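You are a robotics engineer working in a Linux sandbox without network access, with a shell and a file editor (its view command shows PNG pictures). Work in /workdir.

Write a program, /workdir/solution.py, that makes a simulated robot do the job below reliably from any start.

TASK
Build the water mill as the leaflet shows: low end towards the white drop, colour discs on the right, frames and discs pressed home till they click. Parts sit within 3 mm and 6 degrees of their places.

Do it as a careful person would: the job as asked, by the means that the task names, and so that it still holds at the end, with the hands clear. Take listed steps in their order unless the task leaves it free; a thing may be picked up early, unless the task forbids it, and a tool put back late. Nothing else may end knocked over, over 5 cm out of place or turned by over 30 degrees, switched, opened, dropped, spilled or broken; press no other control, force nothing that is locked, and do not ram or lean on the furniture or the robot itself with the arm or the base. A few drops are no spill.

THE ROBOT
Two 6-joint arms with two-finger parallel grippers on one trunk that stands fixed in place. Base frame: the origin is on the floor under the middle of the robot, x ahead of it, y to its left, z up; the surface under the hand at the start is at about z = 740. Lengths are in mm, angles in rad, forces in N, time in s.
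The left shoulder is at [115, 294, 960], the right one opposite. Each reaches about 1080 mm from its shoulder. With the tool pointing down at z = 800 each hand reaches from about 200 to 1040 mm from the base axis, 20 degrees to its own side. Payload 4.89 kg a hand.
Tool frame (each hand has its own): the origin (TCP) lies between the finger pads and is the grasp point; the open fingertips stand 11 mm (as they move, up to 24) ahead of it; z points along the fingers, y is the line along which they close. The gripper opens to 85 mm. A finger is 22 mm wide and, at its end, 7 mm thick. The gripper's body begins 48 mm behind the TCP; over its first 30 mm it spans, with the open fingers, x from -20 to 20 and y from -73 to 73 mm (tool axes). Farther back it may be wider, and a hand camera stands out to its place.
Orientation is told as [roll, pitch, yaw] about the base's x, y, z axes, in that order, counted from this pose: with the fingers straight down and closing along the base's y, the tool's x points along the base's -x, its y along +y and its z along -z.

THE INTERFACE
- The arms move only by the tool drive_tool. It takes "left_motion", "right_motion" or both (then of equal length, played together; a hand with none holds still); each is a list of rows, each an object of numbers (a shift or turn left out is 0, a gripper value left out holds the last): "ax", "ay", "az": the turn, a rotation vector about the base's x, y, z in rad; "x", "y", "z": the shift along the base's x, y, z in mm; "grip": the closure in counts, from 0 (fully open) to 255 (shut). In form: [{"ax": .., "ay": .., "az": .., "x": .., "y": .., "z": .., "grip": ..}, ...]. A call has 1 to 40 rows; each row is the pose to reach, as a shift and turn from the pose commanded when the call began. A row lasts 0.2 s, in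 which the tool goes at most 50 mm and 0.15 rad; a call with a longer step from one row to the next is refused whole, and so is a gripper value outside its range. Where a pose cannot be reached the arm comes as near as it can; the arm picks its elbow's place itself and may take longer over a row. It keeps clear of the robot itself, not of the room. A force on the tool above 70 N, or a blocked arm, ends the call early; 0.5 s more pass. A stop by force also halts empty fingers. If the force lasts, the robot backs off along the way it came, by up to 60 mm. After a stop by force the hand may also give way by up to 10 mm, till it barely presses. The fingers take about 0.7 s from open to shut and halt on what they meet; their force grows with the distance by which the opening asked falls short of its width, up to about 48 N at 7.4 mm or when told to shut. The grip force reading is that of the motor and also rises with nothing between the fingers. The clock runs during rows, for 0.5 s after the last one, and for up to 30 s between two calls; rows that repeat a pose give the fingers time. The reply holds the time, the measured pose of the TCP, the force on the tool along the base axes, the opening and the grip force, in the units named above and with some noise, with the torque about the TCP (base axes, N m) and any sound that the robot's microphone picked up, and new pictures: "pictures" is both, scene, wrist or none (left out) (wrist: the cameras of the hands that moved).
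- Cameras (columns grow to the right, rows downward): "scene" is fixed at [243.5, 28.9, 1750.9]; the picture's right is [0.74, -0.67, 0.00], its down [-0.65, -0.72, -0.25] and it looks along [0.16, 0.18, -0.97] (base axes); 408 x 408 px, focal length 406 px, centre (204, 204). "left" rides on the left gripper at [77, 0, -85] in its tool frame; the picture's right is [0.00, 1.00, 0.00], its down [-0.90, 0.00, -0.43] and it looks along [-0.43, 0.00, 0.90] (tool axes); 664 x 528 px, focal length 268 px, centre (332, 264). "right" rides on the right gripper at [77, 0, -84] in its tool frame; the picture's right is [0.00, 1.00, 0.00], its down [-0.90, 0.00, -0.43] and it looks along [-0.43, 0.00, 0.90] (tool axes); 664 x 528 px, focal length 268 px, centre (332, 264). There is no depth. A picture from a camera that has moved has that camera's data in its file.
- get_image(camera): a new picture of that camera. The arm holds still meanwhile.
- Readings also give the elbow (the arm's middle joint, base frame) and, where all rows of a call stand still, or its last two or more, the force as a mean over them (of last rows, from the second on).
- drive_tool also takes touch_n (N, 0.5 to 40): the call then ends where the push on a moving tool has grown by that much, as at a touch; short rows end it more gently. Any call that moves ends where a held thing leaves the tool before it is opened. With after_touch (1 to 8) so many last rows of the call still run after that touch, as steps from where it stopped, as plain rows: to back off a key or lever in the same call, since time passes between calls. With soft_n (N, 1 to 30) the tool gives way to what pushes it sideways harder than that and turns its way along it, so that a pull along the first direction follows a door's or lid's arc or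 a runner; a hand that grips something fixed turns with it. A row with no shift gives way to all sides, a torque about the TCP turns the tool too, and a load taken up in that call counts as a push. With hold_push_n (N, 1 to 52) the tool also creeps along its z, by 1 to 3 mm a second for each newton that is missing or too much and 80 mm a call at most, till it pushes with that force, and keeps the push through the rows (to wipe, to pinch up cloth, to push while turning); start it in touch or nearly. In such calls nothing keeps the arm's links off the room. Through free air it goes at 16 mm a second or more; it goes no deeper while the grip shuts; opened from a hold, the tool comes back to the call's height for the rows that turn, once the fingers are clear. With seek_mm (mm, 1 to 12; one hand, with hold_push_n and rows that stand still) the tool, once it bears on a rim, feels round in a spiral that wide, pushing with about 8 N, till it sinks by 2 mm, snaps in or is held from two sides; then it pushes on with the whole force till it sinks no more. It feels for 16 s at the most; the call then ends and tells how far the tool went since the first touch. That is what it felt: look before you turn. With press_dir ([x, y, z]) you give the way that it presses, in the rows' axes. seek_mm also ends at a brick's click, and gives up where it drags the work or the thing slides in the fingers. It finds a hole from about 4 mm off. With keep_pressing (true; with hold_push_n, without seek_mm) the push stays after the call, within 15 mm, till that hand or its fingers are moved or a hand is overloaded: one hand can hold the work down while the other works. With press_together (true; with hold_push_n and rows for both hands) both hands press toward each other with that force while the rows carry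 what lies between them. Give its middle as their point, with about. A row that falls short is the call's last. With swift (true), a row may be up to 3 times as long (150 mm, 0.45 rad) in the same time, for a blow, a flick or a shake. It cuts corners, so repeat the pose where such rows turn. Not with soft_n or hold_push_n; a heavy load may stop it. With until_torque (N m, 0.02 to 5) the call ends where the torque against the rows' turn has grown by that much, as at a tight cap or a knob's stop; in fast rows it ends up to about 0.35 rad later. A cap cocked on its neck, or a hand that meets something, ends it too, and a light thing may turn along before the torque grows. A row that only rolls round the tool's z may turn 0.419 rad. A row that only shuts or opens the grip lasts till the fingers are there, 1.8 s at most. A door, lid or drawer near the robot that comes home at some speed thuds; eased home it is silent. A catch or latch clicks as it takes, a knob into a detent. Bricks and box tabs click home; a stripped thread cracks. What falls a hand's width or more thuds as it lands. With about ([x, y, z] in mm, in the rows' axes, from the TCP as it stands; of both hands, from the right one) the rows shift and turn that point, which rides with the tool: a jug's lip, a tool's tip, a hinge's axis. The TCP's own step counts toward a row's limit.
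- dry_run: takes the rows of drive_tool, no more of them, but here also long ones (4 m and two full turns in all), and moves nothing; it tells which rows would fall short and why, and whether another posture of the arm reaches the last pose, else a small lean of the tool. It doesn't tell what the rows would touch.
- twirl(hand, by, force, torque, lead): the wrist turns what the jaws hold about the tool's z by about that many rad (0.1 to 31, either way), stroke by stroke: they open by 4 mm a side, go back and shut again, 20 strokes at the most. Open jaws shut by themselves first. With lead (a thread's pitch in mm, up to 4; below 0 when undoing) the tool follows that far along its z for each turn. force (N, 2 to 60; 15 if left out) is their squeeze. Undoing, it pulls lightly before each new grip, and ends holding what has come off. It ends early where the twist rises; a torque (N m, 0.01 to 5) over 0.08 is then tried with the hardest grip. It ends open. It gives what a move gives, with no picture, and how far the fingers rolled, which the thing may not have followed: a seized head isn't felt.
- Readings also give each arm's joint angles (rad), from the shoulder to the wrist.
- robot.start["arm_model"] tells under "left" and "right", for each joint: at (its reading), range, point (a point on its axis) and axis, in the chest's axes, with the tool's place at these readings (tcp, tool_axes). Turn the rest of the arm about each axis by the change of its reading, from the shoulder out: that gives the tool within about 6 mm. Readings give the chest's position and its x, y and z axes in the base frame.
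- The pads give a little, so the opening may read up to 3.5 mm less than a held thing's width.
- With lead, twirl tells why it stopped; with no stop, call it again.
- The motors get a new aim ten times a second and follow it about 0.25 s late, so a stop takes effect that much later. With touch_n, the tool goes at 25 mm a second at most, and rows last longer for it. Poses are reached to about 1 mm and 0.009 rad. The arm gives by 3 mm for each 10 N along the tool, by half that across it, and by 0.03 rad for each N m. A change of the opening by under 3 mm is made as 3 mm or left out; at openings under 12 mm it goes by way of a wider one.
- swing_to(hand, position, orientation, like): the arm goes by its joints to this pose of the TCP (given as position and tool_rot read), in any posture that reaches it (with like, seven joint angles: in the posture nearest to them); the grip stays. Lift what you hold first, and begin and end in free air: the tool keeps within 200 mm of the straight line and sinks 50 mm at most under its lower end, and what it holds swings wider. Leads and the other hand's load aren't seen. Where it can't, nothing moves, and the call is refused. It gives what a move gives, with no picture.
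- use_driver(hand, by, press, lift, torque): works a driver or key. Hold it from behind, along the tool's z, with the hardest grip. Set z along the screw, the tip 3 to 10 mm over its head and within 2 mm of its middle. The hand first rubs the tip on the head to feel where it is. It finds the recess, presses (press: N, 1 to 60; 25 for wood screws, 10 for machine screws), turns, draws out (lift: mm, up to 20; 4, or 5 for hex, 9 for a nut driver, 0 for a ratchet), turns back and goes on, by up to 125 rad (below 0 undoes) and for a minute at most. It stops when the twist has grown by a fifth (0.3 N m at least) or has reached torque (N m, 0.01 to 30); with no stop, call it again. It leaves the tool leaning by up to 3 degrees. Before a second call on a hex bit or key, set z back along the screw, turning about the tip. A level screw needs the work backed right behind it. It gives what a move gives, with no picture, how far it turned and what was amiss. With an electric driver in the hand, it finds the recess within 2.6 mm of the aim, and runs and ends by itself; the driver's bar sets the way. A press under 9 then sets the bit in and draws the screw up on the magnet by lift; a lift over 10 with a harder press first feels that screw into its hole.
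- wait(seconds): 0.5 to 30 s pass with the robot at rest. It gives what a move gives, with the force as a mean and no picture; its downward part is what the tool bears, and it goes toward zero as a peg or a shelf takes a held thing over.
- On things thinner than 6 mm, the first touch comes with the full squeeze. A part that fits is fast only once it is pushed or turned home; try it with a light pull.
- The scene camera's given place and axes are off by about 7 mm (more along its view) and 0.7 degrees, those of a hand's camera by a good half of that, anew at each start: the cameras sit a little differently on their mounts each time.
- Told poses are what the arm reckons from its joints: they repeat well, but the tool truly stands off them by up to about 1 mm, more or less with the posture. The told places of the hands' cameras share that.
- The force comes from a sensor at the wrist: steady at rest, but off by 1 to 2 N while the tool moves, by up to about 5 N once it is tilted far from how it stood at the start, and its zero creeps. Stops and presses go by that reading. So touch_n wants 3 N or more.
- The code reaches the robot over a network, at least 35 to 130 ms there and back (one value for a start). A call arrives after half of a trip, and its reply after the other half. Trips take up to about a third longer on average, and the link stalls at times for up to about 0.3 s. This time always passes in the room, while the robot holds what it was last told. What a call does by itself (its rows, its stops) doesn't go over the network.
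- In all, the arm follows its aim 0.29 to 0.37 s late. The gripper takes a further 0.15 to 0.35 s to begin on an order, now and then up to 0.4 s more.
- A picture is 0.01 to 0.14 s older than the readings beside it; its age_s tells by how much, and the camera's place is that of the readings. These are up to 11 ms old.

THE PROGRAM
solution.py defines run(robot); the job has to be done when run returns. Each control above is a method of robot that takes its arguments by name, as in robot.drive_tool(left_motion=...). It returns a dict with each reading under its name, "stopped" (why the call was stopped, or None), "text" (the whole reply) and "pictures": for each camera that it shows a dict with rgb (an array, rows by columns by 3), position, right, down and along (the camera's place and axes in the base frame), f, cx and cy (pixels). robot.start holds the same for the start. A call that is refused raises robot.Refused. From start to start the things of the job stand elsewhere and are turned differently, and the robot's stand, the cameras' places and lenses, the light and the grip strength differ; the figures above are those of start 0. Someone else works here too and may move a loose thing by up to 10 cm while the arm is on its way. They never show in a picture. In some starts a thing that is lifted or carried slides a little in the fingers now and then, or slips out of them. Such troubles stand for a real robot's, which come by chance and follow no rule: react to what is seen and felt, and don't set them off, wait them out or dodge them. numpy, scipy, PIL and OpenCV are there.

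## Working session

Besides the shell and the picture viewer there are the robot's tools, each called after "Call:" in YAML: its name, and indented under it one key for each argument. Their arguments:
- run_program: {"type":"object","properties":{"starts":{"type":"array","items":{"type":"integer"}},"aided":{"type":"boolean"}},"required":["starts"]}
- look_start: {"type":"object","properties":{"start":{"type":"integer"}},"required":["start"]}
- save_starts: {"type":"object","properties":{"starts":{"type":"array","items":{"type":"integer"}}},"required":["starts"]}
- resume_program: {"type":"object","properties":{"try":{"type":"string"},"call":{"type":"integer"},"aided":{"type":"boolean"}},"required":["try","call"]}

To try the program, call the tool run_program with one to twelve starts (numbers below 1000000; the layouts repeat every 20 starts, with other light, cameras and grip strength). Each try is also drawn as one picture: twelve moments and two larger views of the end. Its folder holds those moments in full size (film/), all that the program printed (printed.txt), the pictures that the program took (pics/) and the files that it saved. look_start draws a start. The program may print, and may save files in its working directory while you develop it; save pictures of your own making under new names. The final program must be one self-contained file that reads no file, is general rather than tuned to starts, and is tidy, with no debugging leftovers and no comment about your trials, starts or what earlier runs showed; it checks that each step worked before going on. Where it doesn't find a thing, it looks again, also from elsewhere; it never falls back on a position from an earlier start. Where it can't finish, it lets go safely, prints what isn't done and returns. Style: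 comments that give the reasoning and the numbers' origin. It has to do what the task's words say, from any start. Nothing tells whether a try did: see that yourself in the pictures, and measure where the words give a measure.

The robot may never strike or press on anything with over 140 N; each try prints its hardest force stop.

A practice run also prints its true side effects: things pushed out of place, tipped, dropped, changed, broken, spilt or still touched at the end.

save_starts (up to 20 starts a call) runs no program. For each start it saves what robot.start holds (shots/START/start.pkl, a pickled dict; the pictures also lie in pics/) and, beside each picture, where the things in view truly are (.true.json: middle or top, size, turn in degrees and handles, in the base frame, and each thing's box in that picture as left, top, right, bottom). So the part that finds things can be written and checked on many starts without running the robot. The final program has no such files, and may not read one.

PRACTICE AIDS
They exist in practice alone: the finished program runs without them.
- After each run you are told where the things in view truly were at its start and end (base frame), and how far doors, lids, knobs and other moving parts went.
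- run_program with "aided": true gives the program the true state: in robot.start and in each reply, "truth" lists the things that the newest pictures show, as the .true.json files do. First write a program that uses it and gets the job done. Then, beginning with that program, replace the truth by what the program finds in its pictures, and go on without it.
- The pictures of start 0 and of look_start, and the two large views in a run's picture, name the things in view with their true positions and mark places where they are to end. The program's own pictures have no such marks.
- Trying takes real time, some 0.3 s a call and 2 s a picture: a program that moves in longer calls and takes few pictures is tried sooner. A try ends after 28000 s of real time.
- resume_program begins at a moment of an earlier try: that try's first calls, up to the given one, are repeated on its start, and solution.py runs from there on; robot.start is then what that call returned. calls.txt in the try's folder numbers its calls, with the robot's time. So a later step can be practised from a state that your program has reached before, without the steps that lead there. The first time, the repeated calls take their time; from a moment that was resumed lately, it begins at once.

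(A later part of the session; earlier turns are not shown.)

```bash
cd /workdir && cat src/10_geometry.py src/20_shapes.py
```

```text
"""Builds the toy water mill in the order of its leaflet.

Every part is found by fitting a model of its edges to the pictures of a hand
camera. A held part and the place where it goes are fitted in the same picture,
so that the errors of the camera's mount and of the arm cancel. Lengths are in
mm, angles in rad unless a name or a call says degrees, and poses are 4 x 4
matrices in the base frame.
"""
import itertools

import cv2
import numpy as np
from numpy.linalg import inv, norm
from scipy.spatial import ConvexHull
from scipy.spatial.transform import Rotation

UP = np.array([0.0, 0.0, 1.0])
TABLE = 740.0           # height of the table, from the robot's description
TRAY_FLOOR = TABLE + 5  # the trays' floors are 5 mm thick


class Trouble(Exception):
    """A step did not work; the message says what was seen or felt."""


# ------------------------------------------------------------------ geometry

def unit(v):
    v = np.asarray(v, float)
    return v / np.maximum(norm(v, axis=-1, keepdims=True), 1e-12)


def pose(place=(0, 0, 0), axes=None):
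    T = np.eye(4)
    T[:3, 3] = place
    if axes is not None:
        T[:3, :3] = axes
    return T


def turn(vector):
    return Rotation.from_rotvec(vector).as_matrix()


def turn_of(axes):
    return Rotation.from_matrix(axes).as_rotvec()


def shift(x=0.0, y=0.0, z=0.0):
    return pose((x, y, z))


def spun(axis, degrees):
    """The pose that turns about the axis "x", "y" or "z"."""
    return pose(axes=Rotation.from_euler(axis, degrees, degrees=True).as_matrix())


def step(x):
    """The pose made of a shift x[:3] and a rotation vector x[3:]."""
    return pose(x[:3], turn(x[3:]))


def apply(T, points):
    return np.asarray(points, float) @ T[:3, :3].T + T[:3, 3]


def gap(A, B):
    """Distance and angle between two poses."""
    return norm(A[:3, 3] - B[:3, 3]), norm(turn_of(A[:3, :3] @ B[:3, :3].T))


def heading(T):
    """Direction of a pose's x axis on the table, in degrees."""
    return np.degrees(np.arctan2(T[1, 0], T[0, 0]))


def levelled(T):
    """The upright pose with the same place and heading."""
    return shift(*T[:3, 3]) @ spun("z", heading(T))


def box(x0, x1, y0, y1, z0, z1):
    return np.array(list(itertools.product((x0, x1), (y0, y1), (z0, z1))), float)


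def prism(outline, axis, low, high):
    outline = np.asarray(outline, float)
    return np.vstack([np.insert(outline, axis, end, axis=1) for end in (low, high)])


def circle(radius, sides, centre=(0, 0)):
    """A polygon whose sides stray equally to both sides of the circle."""
    t = np.arange(sides) * 2 * np.pi / sides
    return np.c_[np.cos(t), np.sin(t)] * radius * (1 + (np.pi / sides) ** 2 / 4) + centre


def rounded(half_x, half_y, radius):
    """A rectangle with round corners."""
    corners = [(1, 1), (-1, 1), (-1, -1), (1, -1)]
    return np.array([(sx * (half_x - radius) + radius * np.cos(t),
                      sy * (half_y - radius) + radius * np.sin(t))
                     for k, (sx, sy) in enumerate(corners)
                     for t in (k + np.linspace(0, 1, 5)) * np.pi / 2])


def faces(corners):
    """Planes (outward normal, offset) of the convex hull of some points."""
    return np.unique(ConvexHull(corners).equations.round(5), axis=0)


# -------------------------------------------------------------------- shapes

class Shape:
    """A solid made of convex pieces, with points sampled along its edges.

    A piece is (corners, colour, radius of its edges); one without a radius
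    hides what is behind it, but its edges are not looked for. `blocks` are a few convex
    hulls that cover the solid, for keeping the arms clear of it.
    """

    def __init__(self, name, pieces, colour=None, blocks=None, spacing=2.5):
        self.name, self.colour = name, colour
        self.planes = [faces(corners) for corners, _, _ in pieces]
        self.tints = np.array([tint for _, tint, _ in pieces] + ["nothing"])
        self.corners = np.vstack([corners for corners, _, _ in pieces])
        self.centres = np.array([corners.mean(0) for corners, _, _ in pieces])
        self.radii = np.array([norm(c - c.mean(0), axis=1).max() for c, _, _ in pieces])
        self.blocks = [faces(corners) for corners in blocks or [self.corners]]
        if colour:
            self._sample_edges(pieces, spacing)
            self._sample_inside([c for c, tint, radius in pieces if tint == colour and radius is not None])

    def _sample_edges(self, pieces, spacing):
        rows, colours = [], []
        for k, (corners, colour, radius) in enumerate(pieces):
            if radius is None:
                continue
            hull = ConvexHull(corners)
            for i, j in itertools.product(range(len(hull.simplices)), range(3)):
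                other = hull.neighbors[i, j]
                n1, n2 = hull.equations[i, :3], hull.equations[other, :3]
                if other < i or n1 @ n2 > 0.9999:
                    continue
                a, b = corners[np.delete(hull.simplices[i], j)]
                count = max(1, int(norm(b - a) / spacing))
                for t in (np.arange(count) + 0.5) / count:
                    rows.append(np.r_[a + t * (b - a), unit(b - a), n1, n2,
                                      radius * (n1 @ n2 < 0.85), k])
                    colours.append(colour)
        rows = np.array(rows)
        points, n1, n2, radius = rows[:, :3], rows[:, 6:9], rows[:, 9:12], rows[:, 12:13]
        cosine = (n1 * n2).sum(1, keepdims=True)
        # An edge where two pieces join is no edge of the solid.
        real = np.ones(len(rows), bool)
        for a, b in ((n1, n2), (n2, n1)):
            probe = points + 0.15 * a - 0.1 * unit(b - cosine * a)
            for k, planes in enumerate(self.planes):
                inside = (probe @ planes[:, :3].T + planes[:, 3] < 0).all(1)
                real &= ~inside | (rows[:, 13] == k)
        # A rounded edge is kept as the axis of its rounding.
        self.points = (points - radius * (n1 + n2) / (1 + cosine))[real]
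        self.tangents, self.n1, self.n2 = rows[real, 3:6], n1[real], n2[real]
        self.rounding, self.colours = radius[real], np.array(colours)[real]

    def _sample_inside(self, pieces):
        """Points in the solid's main colour, most of them close to its edges."""
        rng = np.random.default_rng(0)
        near_edges = (self.points - 0.7 * unit(self.n1 + self.n2))[self.colours == self.colour]
        corners = np.vstack(pieces)
        between = corners[rng.integers(len(corners), size=(2000, 2))]
        share = rng.random((2000, 1))
        between = between[:, 0] * share + between[:, 1] * (1 - share)
        solid = np.any([(between @ p[:, :3].T + p[:, 3] < 0).all(1) for p in self.planes], axis=0)
        self.inside = np.vstack([rng.permutation(near_edges)[:70], between[solid][:30]])

    def depth(self, eye, rays, shrink=0.0):
        """For each ray the t at which eye + t * ray first meets the solid, and its colour there."""
        first, piece = np.full(len(rays), np.inf), np.full(len(rays), -1)
        towards = self.centres - eye
        miss = (towards ** 2).sum(1) - (unit(rays) @ towards.T) ** 2
        near = miss < self.radii ** 2
        for k in np.flatnonzero(near.any(0)):
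            planes, i = self.planes[k], np.flatnonzero(near[:, k])
            slope = rays[i] @ planes[:, :3].T
            with np.errstate(divide="ignore", invalid="ignore"):
                t = -(planes[:, :3] @ eye + planes[:, 3] + shrink) / slope
            enter = np.where(slope < 0, t, 0).max(1)
            leave = np.where(slope >= 0, t, np.inf).min(1)
            hit = (enter < leave) & (enter < first[i])
            first[i[hit]], piece[i[hit]] = enter[hit], k
        return first, self.tints[piece]


def ring(outer, inner, low, high, colour, radius):
    """The pieces of a wall between two outlines."""
    return [(prism([outer[i - 1], outer[i], inner[i], inner[i - 1]], 2, low, high), colour, radius)
            for i in range(len(outer))]


def well(centre, outer, inner, low, high, colour):
    """The four walls round a rectangular hole, given by half sizes."""
    (a, b), (c, d) = outer, inner
    walls = [box(-a, a, -b, -d, low, high), box(-a, a, d, b, low, high),
             box(-a, -c, -d, d, low, high), box(c, a, -d, d, low, high)]
    return [(wall + [*centre, 0], colour, 0.3) for wall in walls]


# The sizes below were measured on the parts, by fitting these models to close
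# pictures from several sides. The mill's axes are the basin's: x runs from the
# white drop to the high end, so "right", seen from the drop, is -y.
SLOT_X, SLOT_Y = 12.0, 52.0         # middles of the two slots
BASIN_FLOOR, SLOT_FLOOR, SLOT_TOP = 3.0, 8.0, 25.0
DROP_X = -88.0                      # middle of the white drop
FRAME_TOP = 160.0
NOTCHES = [(-52.0, 62.6, 85.0), (18.0, 138.0, FRAME_TOP)]   # x, floor, top; lower one first
RACK_Y = (-28.5, 28.5)
PIN_X, PIN_TOP = 55.0, 174.0
WHEEL_RADIUS, WHEEL_HALF = 38.0, 22.4
AXLE_RADIUS, LONG_END, SHORT_END = 5.0, -78.0, 60.0
DISC_RADIUS, DISC_THICK, DISC_BORE = 24.0, 16.0, 13.0
HOLE_X, COLLAR_X, COLLAR_TOP = 35.0, -25.0, 55.7            # in the bridge
HOPPER_TOP, HOPPER_NECK = 72.0, 17.4
STRAINER_SEAT, TAB_TOP = 56.0, 36.0                         # in the hopper; of the strainer


def basin_shape():
    pieces = [(prism(rounded(113, 98, 23), 2, 0, BASIN_FLOOR), "blue", None)]
    for y in (-SLOT_Y, SLOT_Y):
        pieces += well((SLOT_X, y), (80.8, 11.6), (75.5, 6.4), BASIN_FLOOR, SLOT_TOP, "blue")
    drop = np.vstack([circle(9.2, 16, (-90, 0)), [(-70.3, 0)]])
    pieces.append((prism(drop, 2, BASIN_FLOOR + 0.1, BASIN_FLOOR + 0.4), "white", 0))
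    outer, inner = rounded(115, 100, 25), rounded(113, 98, 23)
    pieces += ring(outer, inner, 19, 21, "blue", 0.5) + ring(outer, inner, BASIN_FLOOR, 19, "blue", None)
    return Shape("basin", pieces, "blue")


def frame_shape(racked=False, offsets=(0,)):
    """Origin in the middle of the foot, low end at -x; cut into upright strips.

    With two offsets along y it is the pair that stands in the rack.
    """
    (low_x, low_floor, low), (high_x, high_floor, top) = NOTCHES
    half, bevel = 5.7, 3.6
    a, b, c, d = low_x - half, low_x + half, high_x - half, high_x + half
    strips = [[(-75, low - 4), (-71, low), (a - bevel, low), (a, low - bevel)],
              [(a, low_floor), (b, low_floor)],
              [(b, low - bevel), (b + bevel, low), (-30, low)],
              [(-30, low), (-14, 110)],
              [(-14, top - 2.5), (-11.5, top), (c - bevel, top), (c, top - bevel)],
              [(c, high_floor), (d, high_floor)],
              [(d, top - bevel), (d + bevel, top), (72.5, top), (75, top - 2.5)]]
    pieces = [(prism([(s[0][0], 0), *s, (s[-1][0], 0)], 1, -6, 6), "green", 0.8) for s in strips]
    pieces.append((prism(circle(3.8, 16, (PIN_X, 0)), 2, top - 1, PIN_TOP), "green", 1.5))
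    blocks = [box(-75, -30, -6, 6, 0, low), pieces[3][0], box(-14, 75, -6, 6, 0, top), pieces[-1][0]]
    if racked:  # the wooden rack hides the foot
        pieces.append((box(-80, 80, -12, 12, 0, 16), "wood", None))
    pieces = [(corners + [0, y, 0], *rest) for y in offsets for corners, *rest in pieces]
    return Shape("frame", pieces, "green", blocks)


def wheel_shape():
    """Origin in the middle, the axle along y with its long end at -y."""
    plate, inner = circle(WHEEL_RADIUS, 48), WHEEL_HALF - 3.2
    hub, axle = prism(circle(8, 24), 1, -45, 45), prism(circle(AXLE_RADIUS, 24), 1, LONG_END, SHORT_END)
    pieces = [(prism(plate, 1, -WHEEL_HALF, -inner), "red", 0.5),
              (prism(plate, 1, inner, WHEEL_HALF), "red", 0.5),
              (prism(circle(WHEEL_RADIUS - 4, 16), 1, 0.5 - inner, inner - 0.5), "red", None),
              (hub, "red", 0.5), (axle, "white", 0.8)]
    blocks = [prism(circle(WHEEL_RADIUS, 12), 1, -WHEEL_HALF, WHEEL_HALF),
              box(-8, 8, LONG_END, SHORT_END, -8, 8)]
    return Shape("wheel", pieces, "red", blocks, spacing=2.0)


def disc_shape():
    """Origin in the middle of the back, the coloured face towards +z."""
    pieces = [(prism(circle(DISC_RADIUS, 48), 2, 0, DISC_THICK), "white", 0.8),
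              (prism(circle(22, 48), 2, DISC_THICK + 0.2, DISC_THICK + 0.3), "pie", 0)]
    return Shape("disc", pieces, "pie", [prism(circle(DISC_RADIUS, 12), 2, 0, DISC_THICK)])


def bridge_shape():
    """Origin between the soles of the rails, the deck towards -x."""
    pieces = [(box(-47, 7, -62, 62, 35.5, 41.5), "yellow", 0.3)]
    for y in (-SLOT_Y, SLOT_Y):
        pieces.append((box(-37, 47, y - 10, y + 10, 0, 18), "yellow", 0.4))
        pieces.append((prism([(-37, 18), (28, 18), (7, 35.5), (-37, 35.5)], 1, y - 5, y + 5), "yellow", None))
    pieces += well((COLLAR_X, 0), (17, 17), (10.7, 10.7), 41.5, COLLAR_TOP, "yellow")
    blocks = [box(-47, 47, -62, 62, 0, 41.5), box(COLLAR_X - 17, COLLAR_X + 17, -17, 17, 0, COLLAR_TOP)]
    return Shape("bridge", pieces, "yellow", blocks, spacing=2.0)


def hopper_shape():
    """Origin at the end of the spout, the long side along y. Its inner edges show poorly."""
    rim, skin, inner = (rounded(28 - depth, 50 - depth, 5 - depth) for depth in (0, 0.3, 2))
    funnel = np.vstack([np.insert(rim, 2, 54, axis=1), np.insert(rounded(11.5, 10.6, 1), 2, HOPPER_NECK, axis=1)])
    pieces = ring(rim, skin, 54, HOPPER_TOP, "orange", 1) + ring(skin, inner, 54, HOPPER_TOP, "orange", None)
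    pieces += [(funnel, "orange", 0), (box(-10, 10, -10, 10, 0, HOPPER_NECK), "orange", None)]
    walls = [corners for corners, _, _ in well((0, 0), (28, 50), (26, 48), 54, HOPPER_TOP, "orange")]
    return Shape("hopper", pieces, "orange", walls + [funnel, box(-20, 20, -20, 20, 0, 18)], spacing=2.0)


def strainer_shape():
    """Origin under the middle of the plate, the long side along y."""
    plate, tab = prism(rounded(24.5, 46.5, 4), 2, 0, 4), box(-13, 13, -7, 7, 4, TAB_TOP)
    holes = [(prism(circle(2, 8, centre), 2, 4.16, 4.2), "hole", 0)
             for centre in itertools.product((-15, -5, 5, 15), (-38, -27, -16, 16, 27, 38))]
    return Shape("strainer", [(plate, "white", 0.3), (tab, "white", None)] + holes, "white", [plate, tab], spacing=2.0)


def tray_shape():
    outer, inner = rounded(150, 128, 12), rounded(145, 123, 7)
    pieces = ring(outer, inner, 0, 18, "wood", 1.5) + [(prism(inner, 2, 0, 5), "wood", None)]
    walls = [corners for corners, _, _ in well((0, 0), (155, 132), (144, 122), 0, 19, "wood")]
    return Shape("tray", pieces, "wood", walls, spacing=6.0)


BASIN, FRAME, RACKED_FRAME = basin_shape(), frame_shape(), frame_shape(racked=True)
FRAME_PAIR = frame_shape(racked=True, offsets=RACK_Y)
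WHEEL, DISC, BRIDGE = wheel_shape(), disc_shape(), bridge_shape()
HOPPER, STRAINER, TRAY = hopper_shape(), strainer_shape(), tray_shape()


class Thing:
    """A shape at a pose T."""

    def __init__(self, shape, T):
        self.shape, self.T = shape, T

    @property
    def place(self):
        return self.T[:3, 3]
```

```bash
cd /workdir && cat src/30_vision.py
```

```text
# -------------------------------------------------------------------- vision

def colour_cast(pictures):
    """A camera's cast, from the near-grey pixels (walls and table, a warm grey)."""
    pixels = np.vstack([p["rgb"].reshape(-1, 3) for p in pictures]).astype(np.float32)
    high, low = pixels.max(1), pixels.min(1)
    grey = pixels[(high > 70) & (high < 245) & (low > 0.68 * high)]
    if len(grey) < 500:
        return np.ones(3)
    return np.median(grey / grey.mean(1, keepdims=True), axis=0) / [1.07, 1.01, 0.92]


class View:
    """A picture, the pose T of its camera and a mask for each colour."""

    def __init__(self, picture, cast, mount=np.eye(4)):
        axes = np.array([picture["right"], picture["down"], picture["along"]]).T
        self.told = pose(picture["position"], Rotation.from_matrix(axes).as_matrix())
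        self.mount, self.T = mount, self.told @ mount
        self.focal = picture["f"]
        self.centre = np.array([picture["cx"], picture["cy"]]) - 0.5
        self.image = picture["rgb"].astype(np.float32)
        self.size = np.array(self.image.shape[1::-1])
        self.hiders, self.pads = [], None
        smooth = (cv2.GaussianBlur(self.image, (0, 0), 0.6) / cast).astype(np.float32)
        hue, sat, val = cv2.split(cv2.cvtColor(smooth, cv2.COLOR_RGB2HSV))
        hue, light = (hue + 30) % 360 - 30, np.percentile(val, 75)
        # The limits lie in the gaps between the parts' hues and saturations.
        masks = {"red": (hue < 13) & (sat > 0.42),
                 "orange": (hue > 9) & (hue < 29) & (sat > 0.5 + 0.03 * np.maximum(hue - 22, 0)),
                 "yellow": (hue > 37) & (hue < 62) & (sat > 0.42),
                 "green": (hue > 68) & (hue < 170) & (sat > 0.25),
                 "blue": (hue > 205) & (hue < 255) & (sat > 0.22),
                 "dark": (val < 0.48 * light) & (sat < 0.33),
                 "white": (val > 0.42 * light) & (sat < 0.29)}
        masks["wood"] = (hue > 21) & (hue <= 37) & (sat > 0.31) & (val > 50) & ~masks["orange"]
        masks["pie"] = masks["blue"] | masks["yellow"]
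        masks["hole"] = val < 0.7 * cv2.morphologyEx(val, cv2.MORPH_CLOSE, np.ones((15, 15), np.uint8))
        self.masks = {name: mask.astype(np.float32) for name, mask in masks.items()}

    def project(self, points):
        seen = apply(inv(self.T), points)
        return self.centre + self.focal * seen[..., :2] / np.maximum(seen[..., 2:], 1e-3)

    def rays(self, pixels):
        flat = (pixels - self.centre) / self.focal
        return np.insert(flat, 2, 1.0, axis=-1) @ self.T[:3, :3].T

    def shows(self, pixels, margin=0):
        return ((pixels > margin) & (pixels < self.size - 1 - margin)).all(-1)

    def read(self, image, points, beyond):
        """An image's values at some points; `beyond` for those out of view."""
        pixels = self.project(points)
        index = np.clip(pixels + 0.5, 0, self.size - 1).astype(int)
        return np.where(self.shows(pixels), image[index[..., 1], index[..., 0]], beyond)

    def share(self, colour, points):
        return self.read(self.masks[colour], points, 0.0).mean()

    def scale_at(self, point):
        """Pixels for each mm at a point."""
        return self.focal / max(apply(inv(self.T), point)[2], 50.0)

    def evidence(self, shape, point):
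        """An image that is 1 where a shape near the point may show, else -1.

        The grippers and the other parts may hide it, so they count for little.
        """
        masks, scale = self.masks, self.scale_at(point)

        def around(mask, mm):
            size = 2 * int(mm * scale) + 1
            return cv2.dilate(mask, cv2.getStructuringElement(cv2.MORPH_ELLIPSE, (size, size)))

        own = masks[shape.colour]
        if shape is DISC:
            # Only the discs have blue and yellow side by side.
            own = around(own, 2 + 1 / scale) * around(masks["blue"], 22) * around(masks["yellow"], 22)
        elif shape is STRAINER:
            # The strainer is nearly as pale as the table, but has small dark holes.
            grey = self.image.mean(2)
            closed = -around(-around(grey, 5), 5)
            spots = ((grey < 0.8 * closed) & (closed > 70)).astype(np.uint8)
            _, labels, stats, _ = cv2.connectedComponentsWithStats(spots)
            small = (stats[:, 2:4].max(1) < 9 * scale + 2) & (stats[:, 4] > 3 * scale ** 2)
            holes = small[labels].astype(np.float32)
            own = np.maximum(own, around(holes, 1.5)) * around(holes, 16)
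        hiding = np.max([masks[c] for c in ("dark", "red", "orange", "yellow", "green")], axis=0)
        return np.where(own > 0, 1.0, hiding * 0.8 - 1).astype(np.float32)


def visible_edges(view, thing, others):
    """The edge points of a thing that a view shows.

    Returns the points (in the thing's axes), their outward normals in the
    picture, their colours, which of them are silhouettes, and which of those
    stand against another colour.
    """
    shape, T = thing.shape, thing.T
    eye = apply(inv(T), view.T[:3, 3])
    sight = unit(eye - shape.points)
    a, b = (shape.n1 * sight).sum(1), (shape.n2 * sight).sum(1)
    silhouette = a * b < 0
    crease = (a > 0.12) & (b > 0.12) & ((shape.n1 * shape.n2).sum(1) < 0.82)
    i = np.flatnonzero((silhouette | crease) & (np.abs((shape.tangents * sight).sum(1)) < 0.97))
    outward, bisector = unit(np.cross(shape.tangents[i], sight[i])), unit(shape.n1[i] + shape.n2[i])
    outward *= np.sign((outward * bisector).sum(1, keepdims=True))
    points = shape.points[i] + shape.rounding[i] * np.where(silhouette[i, None], outward, bisector)
    pixels = view.project(apply(T, points))
    along = unit(view.project(apply(T, points + 0.1 * shape.tangents[i])) - pixels)
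    normals = np.c_[-along[:, 1], along[:, 0]]
    normals *= np.sign((normals * (view.project(apply(T, points + 0.1 * outward)) - pixels)).sum(1, keepdims=True))
    depth = apply(inv(view.T) @ T, points)[:, 2]
    seen = view.shows(pixels, 4) & (depth > 20)
    seen &= (shape.colours[i] != "hole") | (depth < view.focal)     # further off they blur
    seen &= shape.depth(eye, points - eye, 0.08)[0] > 1 - 1 / norm(points - eye, axis=1)
    points, pixels, normals, depth = points[seen], pixels[seen], normals[seen], depth[seen]
    colours, silhouette = shape.colours[i][seen], silhouette[i][seen]
    seen, border = np.ones(len(points), bool), silhouette.copy()
    for other, side in itertools.product([thing, *others], (-2.5, 2.5)):
        rays = view.rays(pixels + side * normals) @ other.T[:3, :3]
        behind, tint = other.shape.depth(apply(inv(other.T), view.T[:3, 3]), rays)
        if other is not thing:
            seen &= behind > depth - 1
        if side > 0:
            border &= tint != colours
    return points[seen], normals[seen], colours[seen], silhouette[seen], border[seen]


def find_edges(view, pixels, normals, colours, border, reach):
    """How far along each normal the picture has its edge, and how surely (0 to 1).

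    An edge counts only with the thing's colour on its inner side, and one to
    another colour counts more than one of mere shading.
    """
    offsets = np.arange(-reach - 3, reach + 3.1, 0.5)
    line = pixels[:, None] + offsets[None, :, None] * normals[:, None]

    def sample(image, where, how=cv2.INTER_LINEAR):
        return cv2.remap(image, where.astype(np.float32), None, how, borderMode=cv2.BORDER_REPLICATE)

    sideways = np.c_[-normals[:, 1], normals[:, 0]][:, None]
    profile = sum(sample(view.image, line + k * sideways, cv2.INTER_CUBIC) for k in (-1, 0, 1)) / 3
    own = np.zeros(line.shape[:2])
    for colour in set(colours):
        own[colours == colour] = sample(view.masks[colour], line[colours == colour])
    dark = sample(view.masks["dark"], line) * ~np.isin(colours, ("dark", "hole"))[:, None]
    # Each step is taken over 1.5 px, its two sides are read 2.25 px from its middle.
    steps = norm(profile[:, 6:-3] - profile[:, 3:-6], axis=2) / (profile.mean((1, 2))[:, None] + 25)
    where = offsets[:-9] + 2.25
    inner, outer = np.maximum(own[:, :-9], own[:, 2:-7]), own[:, 9:]
    trust = inner * (1 - np.maximum(dark[:, :-9], dark[:, 9:]))
    merit = np.minimum(steps, 0.5 + 0.2 * steps) * trust * np.exp(-(where / reach) ** 2)
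    merit *= 1 + np.where(border[:, None], 1 - outer, 0.5 * (outer - 1))
    rows, last = np.arange(len(pixels)), len(where) - 2
    k = np.clip(merit.argmax(1), 1, last)
    for _ in range(3):
        k = np.clip(k + (steps[rows, k + 1] > steps[rows, k]) - 1 * (steps[rows, k - 1] > steps[rows, k]), 1, last)
    before, peak, after = (steps[rows, k + d] for d in (-1, 0, 1))
    between = np.clip(0.5 * (before - after) / np.minimum(before - 2 * peak + after, -1e-6), -1, 1)
    sure = np.clip((peak - 0.07) / 0.25, 0, 1) * trust[rows, k] * (peak >= np.maximum(before, after))
    if reach > 4:   # far off, only a change of colour can be told from its neighbours
        sure *= border * (1 - outer[rows, k])
    return where[k] + 0.5 * between, sure


class Body:
    """Things that move as one, by how much they may (sigma, in the anchor's axes).

    After a fit, `support` is the share of their silhouette that the pictures
    bear out, and `count` the number of points that do.
    """

    def __init__(self, things, anchor, sigma):
        self.things, self.anchor, self.sigma = things, anchor.copy(), np.array(sigma, float)
        self.held_at = [inv(anchor) @ thing.T for thing in things]
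        self.x, self.support, self.count = np.zeros(6), 0.0, 0

    def move(self, x):
        self.x = x
        for thing, T in zip(self.things, self.held_at):
            thing.T = self.anchor @ step(x) @ T


RESTING = (15, 15, 0.5, 0.003, 0.003, 0.2)   # free to slide on what it stands on
IN_HAND = (6, 1, 6, 0.02, 0.15, 0.02)        # free to slide and turn between the pads
VIEW_SLACK = np.array([0.4, 0.4, 0.4, 0.001, 0.001, 0.001])     # the arm's error, pose to pose
MOUNT_SLACK = np.array([5, 5, 5, 0.008, 0.008, 0.008])          # the camera on its mount


def resting(things, height):
    """Things that stand level, the first at a known height, and may have slid."""
    level = levelled(things[0].T)
    level[2, 3] = height
    change = level @ inv(things[0].T)
    for thing in things:
        thing.T = change @ thing.T
    return Body(things, level, RESTING)


def fit(views, bodies, others=(), reaches=(6, 4, 3, 2, 2), calibrate=False):
    """Moves the bodies until their edges lie on those of the pictures.

    Gauss-Newton, with the search for edges narrowing to the given reaches in
    pixels. With `calibrate` the camera's mount is fitted too, and returned.
    """
    things = [thing for body in bodies for thing in body.things]
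    scene = things + [other for other in others if other not in things]
    slack = [body.sigma for body in bodies] + [VIEW_SLACK] * len(views)
    sigma = np.concatenate(slack + [MOUNT_SLACK if calibrate else np.full(6, 1e-6)])
    x = np.concatenate([body.x for body in bodies] + [np.zeros(6 * len(views) + 6)])
    sightings = [(v, b, thing) for v in range(len(views)) for b, body in enumerate(bodies) for thing in body.things]
    if calibrate:   # the hand's own pads stand at a known place, close to the camera
        sightings += [(v, None, view.pads) for v, view in enumerate(views)]
    edges = {}
    for round_, reach in enumerate(reaches):
        normal, gradient = np.diag(sigma ** -2.0), -x / sigma ** 2
        tally = np.zeros((len(bodies), 2))
        for v, b, thing in sightings:
            view = views[v]
            if round_ % 2 == 0:
                hiders = [] if b is None else [t for t in scene if t is not thing] + view.hiders
                edges[v, thing] = visible_edges(view, thing, hiders)
            points, normals, colours, silhouette, border = edges[v, thing]
            if len(points) < 5:
                continue
            world = apply(thing.T, points)
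            seen = apply(inv(view.T), world)
            wide = reach * (2 if b is None and reach > 4 else 1)
            miss, sure = find_edges(view, view.project(world), normals, colours, border, wide)
            slope = view.focal / seen[:, 2:] * np.c_[normals, -(normals * seen[:, :2]).sum(1) / seen[:, 2]]
            jacobian = np.zeros((len(points), len(x)))
            jacobian[:, 6 * (len(bodies) + v):][:, :6] = jacobian[:, -6:] = -np.c_[slope, np.cross(seen, slope)]
            if b is not None:
                body = bodies[b]
                slope = slope @ view.T[:3, :3].T @ body.anchor[:3, :3]
                lever = apply(inv(body.anchor), world) - body.x[:3]
                jacobian[:, 6 * b:6 * b + 6] = np.c_[slope, np.cross(lever, slope)]
                tally[b] += ((sure > 0.2) & (np.abs(miss) < 1.2))[silhouette].sum(), silhouette.sum()
            weight = sure / (1 + (miss / (0.3 * wide)) ** 2)
            normal += jacobian.T @ (jacobian * weight[:, None])
            gradient += jacobian.T @ (weight * miss)
        x = x + np.linalg.solve(normal, gradient)
        parts = x.reshape(-1, 6)
        for body, part, (good, total) in zip(bodies, parts, tally):
            body.move(part)
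            body.support, body.count = good / max(total, 1), int(good)
        for view, part in zip(views, parts[len(bodies):]):
            view.T = view.told @ view.mount @ step(parts[-1]) @ step(part)
    return views[0].mount @ step(parts[-1])


def best_poses(view, shape, poses, count, apart, least=0.0):
    """Those of many poses in which most of the shape falls on its colour."""
    middle = poses[:, :3, 3].mean(0)
    image = cv2.GaussianBlur(view.evidence(shape, middle), (0, 0), max(0.1 * apart * view.scale_at(middle), 0.7))

    def placed(points):
        return points @ poses[:, :3, :3].transpose(0, 2, 1) + poses[:, None, :3, 3]

    def rate(points):
        # Among poses that lie within the colour, the one that fills most of it wins.
        pixels = view.project(points)
        u, v = (pixels - pixels.mean(1, keepdims=True)).transpose(2, 0, 1)
        area = np.sqrt(np.abs((u * u).mean(1) * (v * v).mean(1) - (u * v).mean(1) ** 2))
        within = view.read(image, points, -0.2).mean(1)
        return np.where(within > least, within * np.sqrt(area), -1)

    # Every fifth point is enough to sort out the hopeless poses, which are nearly all.
    poses = poses[np.argsort(-rate(placed(shape.inside[::5])))[:3000]]
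    points = placed(shape.inside)
    scores = rate(points)
    chosen = []
    while len(chosen) < count and scores.max() > 0:
        k = scores.argmax()
        chosen.append(poses[k])
        scores[norm(points - points[k], axis=2).mean(1) < apart] = -1
    return chosen


def coverage(view, thing):
    """How well a thing falls on its colour, from -1 to 1, over its points in view."""
    values = view.read(view.evidence(thing.shape, thing.place), apply(thing.T, thing.shape.inside), np.nan)
    return -1.0 if np.isnan(values).all() else np.nanmean(values)


def poses_around(T, radius, headings, spacing):
    """A grid of poses, shifted along the table and turned about the vertical."""
    line = np.arange(-int(radius / spacing), radius / spacing + 0.01) * spacing
    offsets = np.array([(x, y, 0) for x in line for y in line if np.hypot(x, y) <= radius + 0.1])
    poses = np.repeat([pose(T[:3, 3], spun("z", h)[:3, :3] @ T[:3, :3]) for h in headings], len(offsets), axis=0)
    poses[:, :3, 3] += np.tile(offsets, (len(headings), 1))
    return poses


def search(view, shape, poses, others=(), count=4, apart=14.0, sigma=RESTING):
    """The things of a shape that a view shows at or near some poses, best first."""
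    found = []
    for T in best_poses(view, shape, poses, count, apart):
        thing = Thing(shape, T)
        body = Body([thing], shift(*thing.place) @ spun("z", heading(T)), sigma)
        fit([view], [body], others, (10, 8, 6, 4, 3, 2))
        view.T = view.told @ view.mount
        if body.count >= 15:
            found.append((body.support, thing))
    return sorted(found, key=lambda pair: -pair[0])
```

```bash
cd /workdir && cat src/40_arms.py
```

```text
# ---------------------------------------------------------------------- arms

DOWN = pose(axes=np.diag([-1.0, 1.0, -1.0]))    # the tool at roll = pitch = yaw = 0
# The hand camera in the tool's axes, from the robot's description.
CAMERA = pose((77, 0, -85), np.array([[0, 1, 0], [-0.9018, 0, -0.4321], [-0.4321, 0, 0.9018]]).T)
FULL_OPENING = 85.0
ROLL_RANGE = 2.98       # of the last joint, which stops at 3.05


def tip_ahead(opening):
    """How far the fingertips stand ahead of the TCP: they swing on 55.5 mm links."""
    return -31 + np.sqrt(55.5 ** 2 - (opening / 2 - 6.5) ** 2)


def give(T, force):
    """How far beyond what it rests on the tool has to aim, to press with a force.

    The arm gives more along the tool than across it; the mm for each newton are
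    measured ones, with the pads and the wrist's turn.
    """
    return 0.26 * force + 0.2 * (force @ T[:3, 2]) * T[:3, 2]


def leaning(lean, towards, spin=0.0):
    """A tool that points down, leaning by some degrees towards a heading.

    With no spin its camera is on the lower side and it closes level.
    """
    return spun("z", towards) @ spun("y", -lean) @ spun("z", spin) @ DOWN


def posture(side, T):
    """Joint angles and balls (x, y, z, radius) of an arm for a tool pose, or None.

    The link lengths are those of robot.start["arm_model"]; the elbow is up.
    `side` is -1 for the left arm and 1 for the right.
    """
    base, z = np.array([60, -420 * side, 960.0]), T[:3, 2]
    wrist = T[:3, 3] - 241.8 * z
    x, y = (wrist - base)[:2]
    if np.hypot(x, y) < 200:
        return None
    yaw = np.arctan2(y, x) - side * np.arcsin(134 / np.hypot(x, y))
    ahead = np.array([np.cos(yaw), np.sin(yaw), 0])
    left = np.array([-ahead[1], ahead[0], 0])
    inward, link = side * left, unit(np.cross(z, left))
    bend = wrist - 100 * link
    forearm_end = bend - 127 * inward
    x, y = (forearm_end - base) @ ahead, forearm_end[2] - base[2]
    cosine = (x * x + y * y - 425 ** 2 - 392 ** 2) / (2 * 425 * 392)
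    # Stay off the stretched and the folded elbow, and off the straight wrist.
    if not -0.86 < cosine < 0.93 or abs(z @ left) > 0.93:
        return None
    q3 = np.arccos(cosine)
    q2 = np.arctan2(x, y) - np.arctan2(392 * np.sin(q3), 425 + 392 * cosine)
    q4 = np.pi / 2 + q2 + q3 - np.arctan2(link @ ahead, link[2])
    angles = np.array([side * yaw, q2, q3, (q4 + 1.3) % (2 * np.pi) - 1.3, np.arccos(z @ inward),
                       side * np.arctan2(link @ T[:3, 1], -link @ T[:3, 0])])
    elbow = base + 425 * (np.sin(q2) * ahead + np.cos(q2) * UP)
    links = [(base + 138 * inward, elbow + 138 * inward, 57, 7),
             (elbow + 27 * inward, elbow + 147 * inward, 60, 3),
             (elbow + 7 * inward, forearm_end, 43, 9),
             (forearm_end - 20 * inward, bend, 44, 4),
             (bend, wrist + 10 * link, 44, 3),
             (wrist - 20 * z, wrist + 150 * z, 42, 5)]
    balls = [np.insert(np.linspace(a, b, count), 3, radius, axis=1) for a, b, radius, count in links]
    return angles, np.vstack(balls)


def gripper_balls(opening):
    """Balls that cover the gripper and its camera, in the tool's axes."""
    half, tip = opening / 2, tip_ahead(opening)
    balls = [(0, 0, -70, 30), (77, 0, -85, 20), (50, 0, -100, 18)]
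    for s in (-1, 1):
        balls += [(x, s * (half + 3.5), tip - back, 4) for x in (-7.5, 7.5) for back in (4, 14)]
        balls += [(x, s * (half + 7), tip - 27, 8) for x in (-5, 5)]
        balls += [(0, s * (half + 13), tip - 43, 15), (0, s * (half / 2 + 33), -42, 17),
                  (0, s * (half / 6 + 47), -62, 20)]
    return np.array(balls)


class Hand:
    """What is known of one hand: measured pose T, commanded pose `aim`, its load."""

    def __init__(self, name, reply):
        self.name, self.side = name, -1 if name == "left" else 1
        self.cast, self.mount = colour_cast([reply["pictures"][name]]), np.eye(4)
        self.load, self.hold, self.width = None, None, None
        self.read(reply)
        self.aim, self.samples = self.T, 1

    def read(self, reply):
        axes = Rotation.from_euler("xyz", reply[self.name + "_tool_rot"]).as_matrix()
        self.T = pose(reply[self.name + "_position"], axes) @ DOWN
        self.force = np.array(reply[self.name + "_ft_force"])
        self.opening = reply[self.name + "_opening"]
        if self.load:
            self.load.T = self.T @ self.hold

    def track(self, sent):
        """Keeps `aim` up to date; `sent` is None if the robot changed it by itself.

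        Rows count from the commanded pose, which is not told. The measured pose
        scatters round it by up to 1 mm, so free readings are averaged in.
        """
        if sent is None:
            self.aim, self.samples = self.T, 1
            return
        self.aim = sent
        distance, angle = gap(self.T, sent)
        if distance < 2 and angle < 0.015 and norm(self.force) < 6:
            self.samples = min(self.samples + 1, 8)
            self.aim = blend(sent, self.T, 1 / self.samples)

    def carry(self, thing):
        """Notes how a thing sits in the fingers; None when it has been let go."""
        self.load, self.hold = thing, thing and inv(self.T) @ thing.T

    def fingers(self):
        tip, half = tip_ahead(self.opening), self.opening / 2
        pads = [(box(-12, 12, s * (half - 1), s * (half + 12), tip - 60, tip + 1), "dark", None) for s in (-1, 1)]
        return Thing(Shape("fingers", pads), self.T)

    def pads(self):
        """The dark inner faces of the fingers; only their far and end edges show sharply."""
        tip, pieces = tip_ahead(self.opening), []
        outline = [(-11, tip - 32), (-11, tip - 2.5), (-8.5, tip), (8, tip), (8, tip - 32)]
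        for side in (-1, 1):
            y = side * self.opening / 2
            pieces += [(prism(outline, 1, y, y + 0.1 * side), "dark", 0),
                       (box(7, 9, y - 0.5, y + 0.5, tip - 33, tip + 1), "dark", None),
                       (box(-12, 9, y - 0.5, y + 0.5, tip - 33, tip - 31), "dark", None)]
        return Thing(Shape("pads", pieces, "dark", spacing=1.0), self.T)

    def can_follow(self, poses):
        """Whether no joint jumps along a path, as it would past the end of its range."""
        arms = [posture(self.side, T) for T in poses]
        return None not in arms and np.abs(np.diff([angles for angles, _ in arms], axis=0)).max() < 0.7

    def balls(self, T, opening=None, hold=None):
        """The balls of arm, gripper and load at a pose; None if it is out of reach."""
        arm = posture(self.side, T)
        if arm is None or abs(arm[0][5]) > ROLL_RANGE:
            return None
        balls = gripper_balls(self.opening if opening is None else opening)
        if hold or self.load:
            shape, held_at = hold or (self.load.shape, self.hold)
            points = apply(held_at, shape.points[::len(shape.points) // 70])
            balls = np.vstack([balls, np.insert(points, 3, 1, axis=1)])
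        return np.vstack([arm[1], np.c_[apply(T, balls[:, :3]), balls[:, 3]]])


def blend(A, B, share):
    """The pose a share of the way from A to B."""
    axes = turn(share * turn_of(B[:3, :3] @ A[:3, :3].T)) @ A[:3, :3]
    return pose(A[:3, 3] + share * (B[:3, 3] - A[:3, 3]), axes)


def line(A, B, pace=40.0, swing=0.13):
    """Rows straight from A to B, of at most `pace` mm and `swing` rad each."""
    distance, angle = gap(A, B)
    count = max(1, int(np.ceil(max(distance / pace, angle / swing))))
    return [blend(A, B, (k + 1) / count) for k in range(count)]


def sweep(A, B, extra_turns, pace):
    """Rows from A to B that tip the tool's z the short way and roll it either way."""
    across = np.cross(A[:3, 2], B[:3, 2])
    tilt = unit(across) * np.arctan2(norm(across), A[:3, 2] @ B[:3, 2])
    roll = turn_of((turn(tilt) @ A[:3, :3]).T @ B[:3, :3])[2]
    roll -= extra_turns * 2 * np.pi * np.sign(roll)
    count = max(1, int(np.ceil(max(gap(A, B)[0] / pace, np.hypot(norm(tilt), roll) / 0.14))))
    return [pose(A[:3, 3] + t * (B[:3, 3] - A[:3, 3]), turn(t * tilt) @ A[:3, :3] @ turn([0, 0, t * roll]))
            for t in np.arange(1, count + 1) / count]


class Obstacles:
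    """Convex blocks and balls, to measure an arm's distance from."""

    def __init__(self, blocks, balls):
        self.planes, self.balls = np.vstack(blocks), balls
        self.starts = np.cumsum([0] + [len(block) for block in blocks[:-1]])

    def distance(self, balls):
        heights = balls[:, :3] @ self.planes[:, :3].T + self.planes[:, 3]
        least = (np.maximum.reduceat(heights, self.starts, axis=1) - balls[:, 3:]).min()
        between = norm(balls[:, None, :3] - self.balls[:, :3], axis=2) - balls[:, 3:] - self.balls[:, 3]
        return min(least, between.min())


class Rig:
    """Moves the hands, keeping them clear of the room, the things and each other."""

    MARGIN = 12.0   # kept free on the way; the arms cut corners by a few mm

    def __init__(self, robot):
        self.robot = robot
        self.left, self.right = Hand("left", robot.start), Hand("right", robot.start)
        self.things, self.room, self.clicks = [], [], 0

    def other(self, hand):
        return self.right if hand is self.left else self.left

    def obstacles(self, hand, ignore=()):
        blocks = list(self.room)
        for thing in self.things:
            if thing is not hand.load and thing not in ignore:
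                blocks += [planes @ inv(thing.T) for planes in thing.shape.blocks]
        other = self.other(hand)
        balls = other.balls(other.T)
        return Obstacles(blocks, np.array([[*other.T[:3, 3], 250.0]]) if balls is None else balls)

    def clearance(self, hand, poses, obstacles, opening=None, hold=None, enough=-np.inf):
        """The least distance over some poses; -inf if the arm cannot follow them."""
        least = np.inf
        for T in poses:
            balls = hand.balls(T, opening, hold)
            least = -np.inf if balls is None else min(least, obstacles.distance(balls))
            if least < enough:
                break
        return least

    def rows(self, hand, poses, grip=None):
        rows, turned = [], np.zeros(3)
        for T in poses:
            # Past half a turn, the rotation vector has to go on growing rather than flip.
            short = turn_of(T[:3, :3] @ hand.aim[:3, :3].T)
            turned = min(short, short - 2 * np.pi * unit(short), key=lambda v: norm(v - turned))
            values = np.r_[T[:3, 3] - hand.aim[:3, 3], turned]
            rows.append(dict(zip(("x", "y", "z", "ax", "ay", "az"), map(float, values))))
            if grip is not None:
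                rows[-1]["grip"] = int(round(255 * (1 - np.clip(grip / FULL_OPENING, 0, 1))))
        return rows

    def drive(self, paths, grip=None, **options):
        """Plays poses for one or both hands ({hand: poses}); `grip` is an opening."""
        motions = {hand.name + "_motion": self.rows(hand, poses, grip) for hand, poses in paths.items()}
        try:
            reply = self.robot.drive_tool(**motions, **options)
        except self.robot.Refused as refusal:
            raise Trouble(f"a move was refused: {refusal}")
        for hand in (self.left, self.right):
            hand.read(reply)
        self.clicks += any(sound in str(reply.get("heard")) for sound in ("snap", "click"))
        for hand, poses in paths.items():
            own = reply["stopped"] or gap(hand.T, poses[-1])[0] > 20
            hand.track(None if own else poses[-1])
        for hand in paths:
            if hand.load and grip is None and hand.opening < hand.width - 5:
                name = hand.load.shape.name
                hand.carry(None)
                raise Trouble(f"the {name} has left the fingers")
        return reply

    def follow(self, hand, poses, grip=None):
        """Plays a path through free air, and makes sure that the hand arrived."""
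        for first in range(0, len(poses), 20):
            part = poses[first:first + 20]
            reply = self.drive({hand: part}, grip)
            if reply["stopped"] or gap(hand.T, part[-1])[0] > 6:
                hand.track(None)
                raise Trouble(f"the {hand.name} hand fell short: {reply['stopped'] or 'out of reach'}")

    def slide(self, hand, goal, pace=20.0):
        """Goes straight to a pose close by."""
        self.follow(hand, line(hand.aim, goal, pace) + [goal])

    def feel(self, hand, goal, force, pace=5.0):
        """Goes straight towards a pose until it touches with a force; tells if it did."""
        poses = line(hand.aim, goal, max(pace, gap(hand.aim, goal)[0] / 38))
        return bool(self.drive({hand: poses}, touch_n=force)["stopped"])

    def grip(self, hand, opening):
        self.drive({hand: [hand.aim] * 2}, opening)

    def reachable(self, hand, poses):
        """Asks the robot, which also knows where it would meet itself."""
        some = poses[::-1][::len(poses) // 30 + 1][::-1]
        try:
            text = self.robot.dry_run(**{hand.name + "_motion": self.rows(hand, some)})["text"]
        except self.robot.Refused:
            return False
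        return "short" not in text

    def routes(self, hand, goal, opening=None):
        """Clear paths to a pose, the lower and shorter ones first."""
        start, obstacles = hand.aim, self.obstacles(hand)
        opening = max(hand.opening, opening or 0)
        ends = [self.clearance(hand, [T], obstacles, opening) for T in (start, goal)]
        if ends[1] < 0:
            return
        pace = 35.0 if hand.load else 48.0
        middle = (start[:3, 3] + goal[:3, 3]) / 2
        # Without a straight way, go by a place further in front of the robot.
        for via, rise in itertools.product((None, middle - [90, 0, 0], np.array([480, -120 * hand.side, 0])),
                                           (None, 0, 25, 50, 80, 120, 170, 230)):
            if rise is None and via is not None:
                continue
            top = max(start[2, 3], goal[2, 3]) + (rise or 0)
            A, B = (T if rise is None else shift(z=top - T[2, 3]) @ T for T in (start, goal))
            up = line(start, A, pace) + [A] if A[2, 3] > start[2, 3] + 1 else []
            down = [B] + line(B, goal, pace) if B[2, 3] > goal[2, 3] + 1 else []
            for extra_turns in (0, 1):
                across = sweep(A, B, extra_turns, pace)
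                if via is not None:
                    across = detour(A, across, np.r_[via[:2], top], pace)
                legs = [(up, min(ends[0], self.MARGIN)), (across, min(*ends, self.MARGIN)),
                        (down, min(ends[1], self.MARGIN))]
                path = up + across + down + [goal]
                if hand.can_follow([start] + path) and all(
                        self.clearance(hand, leg, obstacles, opening, enough=least - 1) >= least - 1
                        for leg, least in legs):
                    yield path

    def travel(self, hand, goal, opening=None):
        """Goes to a pose by a clear path; tells whether there was one."""
        for path in itertools.islice(self.routes(hand, goal, opening), 4):
            if self.reachable(hand, path):
                self.follow(hand, path, opening)
                return True
        return False

    def look(self, hand):
        picture = self.robot.get_image(camera=hand.name)["pictures"][hand.name]
        view = View(picture, hand.cast, hand.mount)
        view.hiders, view.pads = [self.left.fingers(), self.right.fingers()], hand.pads()
        return view

    def look_at(self, hand, point, sights):
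        """A view of a point from the first sight (heading, elevation, distance) in reach."""
        obstacles = self.obstacles(hand)
        for (towards, elevation, distance), roll in itertools.product(sights, (0, 35, -35)):
            # The point goes 12 degrees off the picture's middle, away from the fingers.
            sight = spun("z", towards) @ spun("y", 90 + elevation) @ spun("z", roll + 90)
            camera = shift(*point) @ sight @ shift(z=-distance) @ spun("x", -12)
            T = camera @ inv(CAMERA)
            if self.clearance(hand, [T], obstacles) > self.MARGIN and self.travel(hand, T):
                return self.look(hand)
        return None


def detour(start, poses, via, pace):
    """The turns of a path, played along two straight legs through a place."""
    corners = np.array([start[:3, 3], via, poses[-1][:3, 3]])
    lengths = np.r_[0, np.cumsum(norm(np.diff(corners, axis=0), axis=1))]
    poses, count = [start] + poses, max(len(poses), int(np.ceil(lengths[-1] / pace)))
    path = []
    for t in np.arange(1, count + 1) / count:
        k = min(int(t * (len(poses) - 1)), len(poses) - 2)
        axes = blend(poses[k], poses[k + 1], t * (len(poses) - 1) - k)[:3, :3]
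        path.append(pose([np.interp(t * lengths[-1], lengths, c) for c in corners.T], axes))
    return path
```

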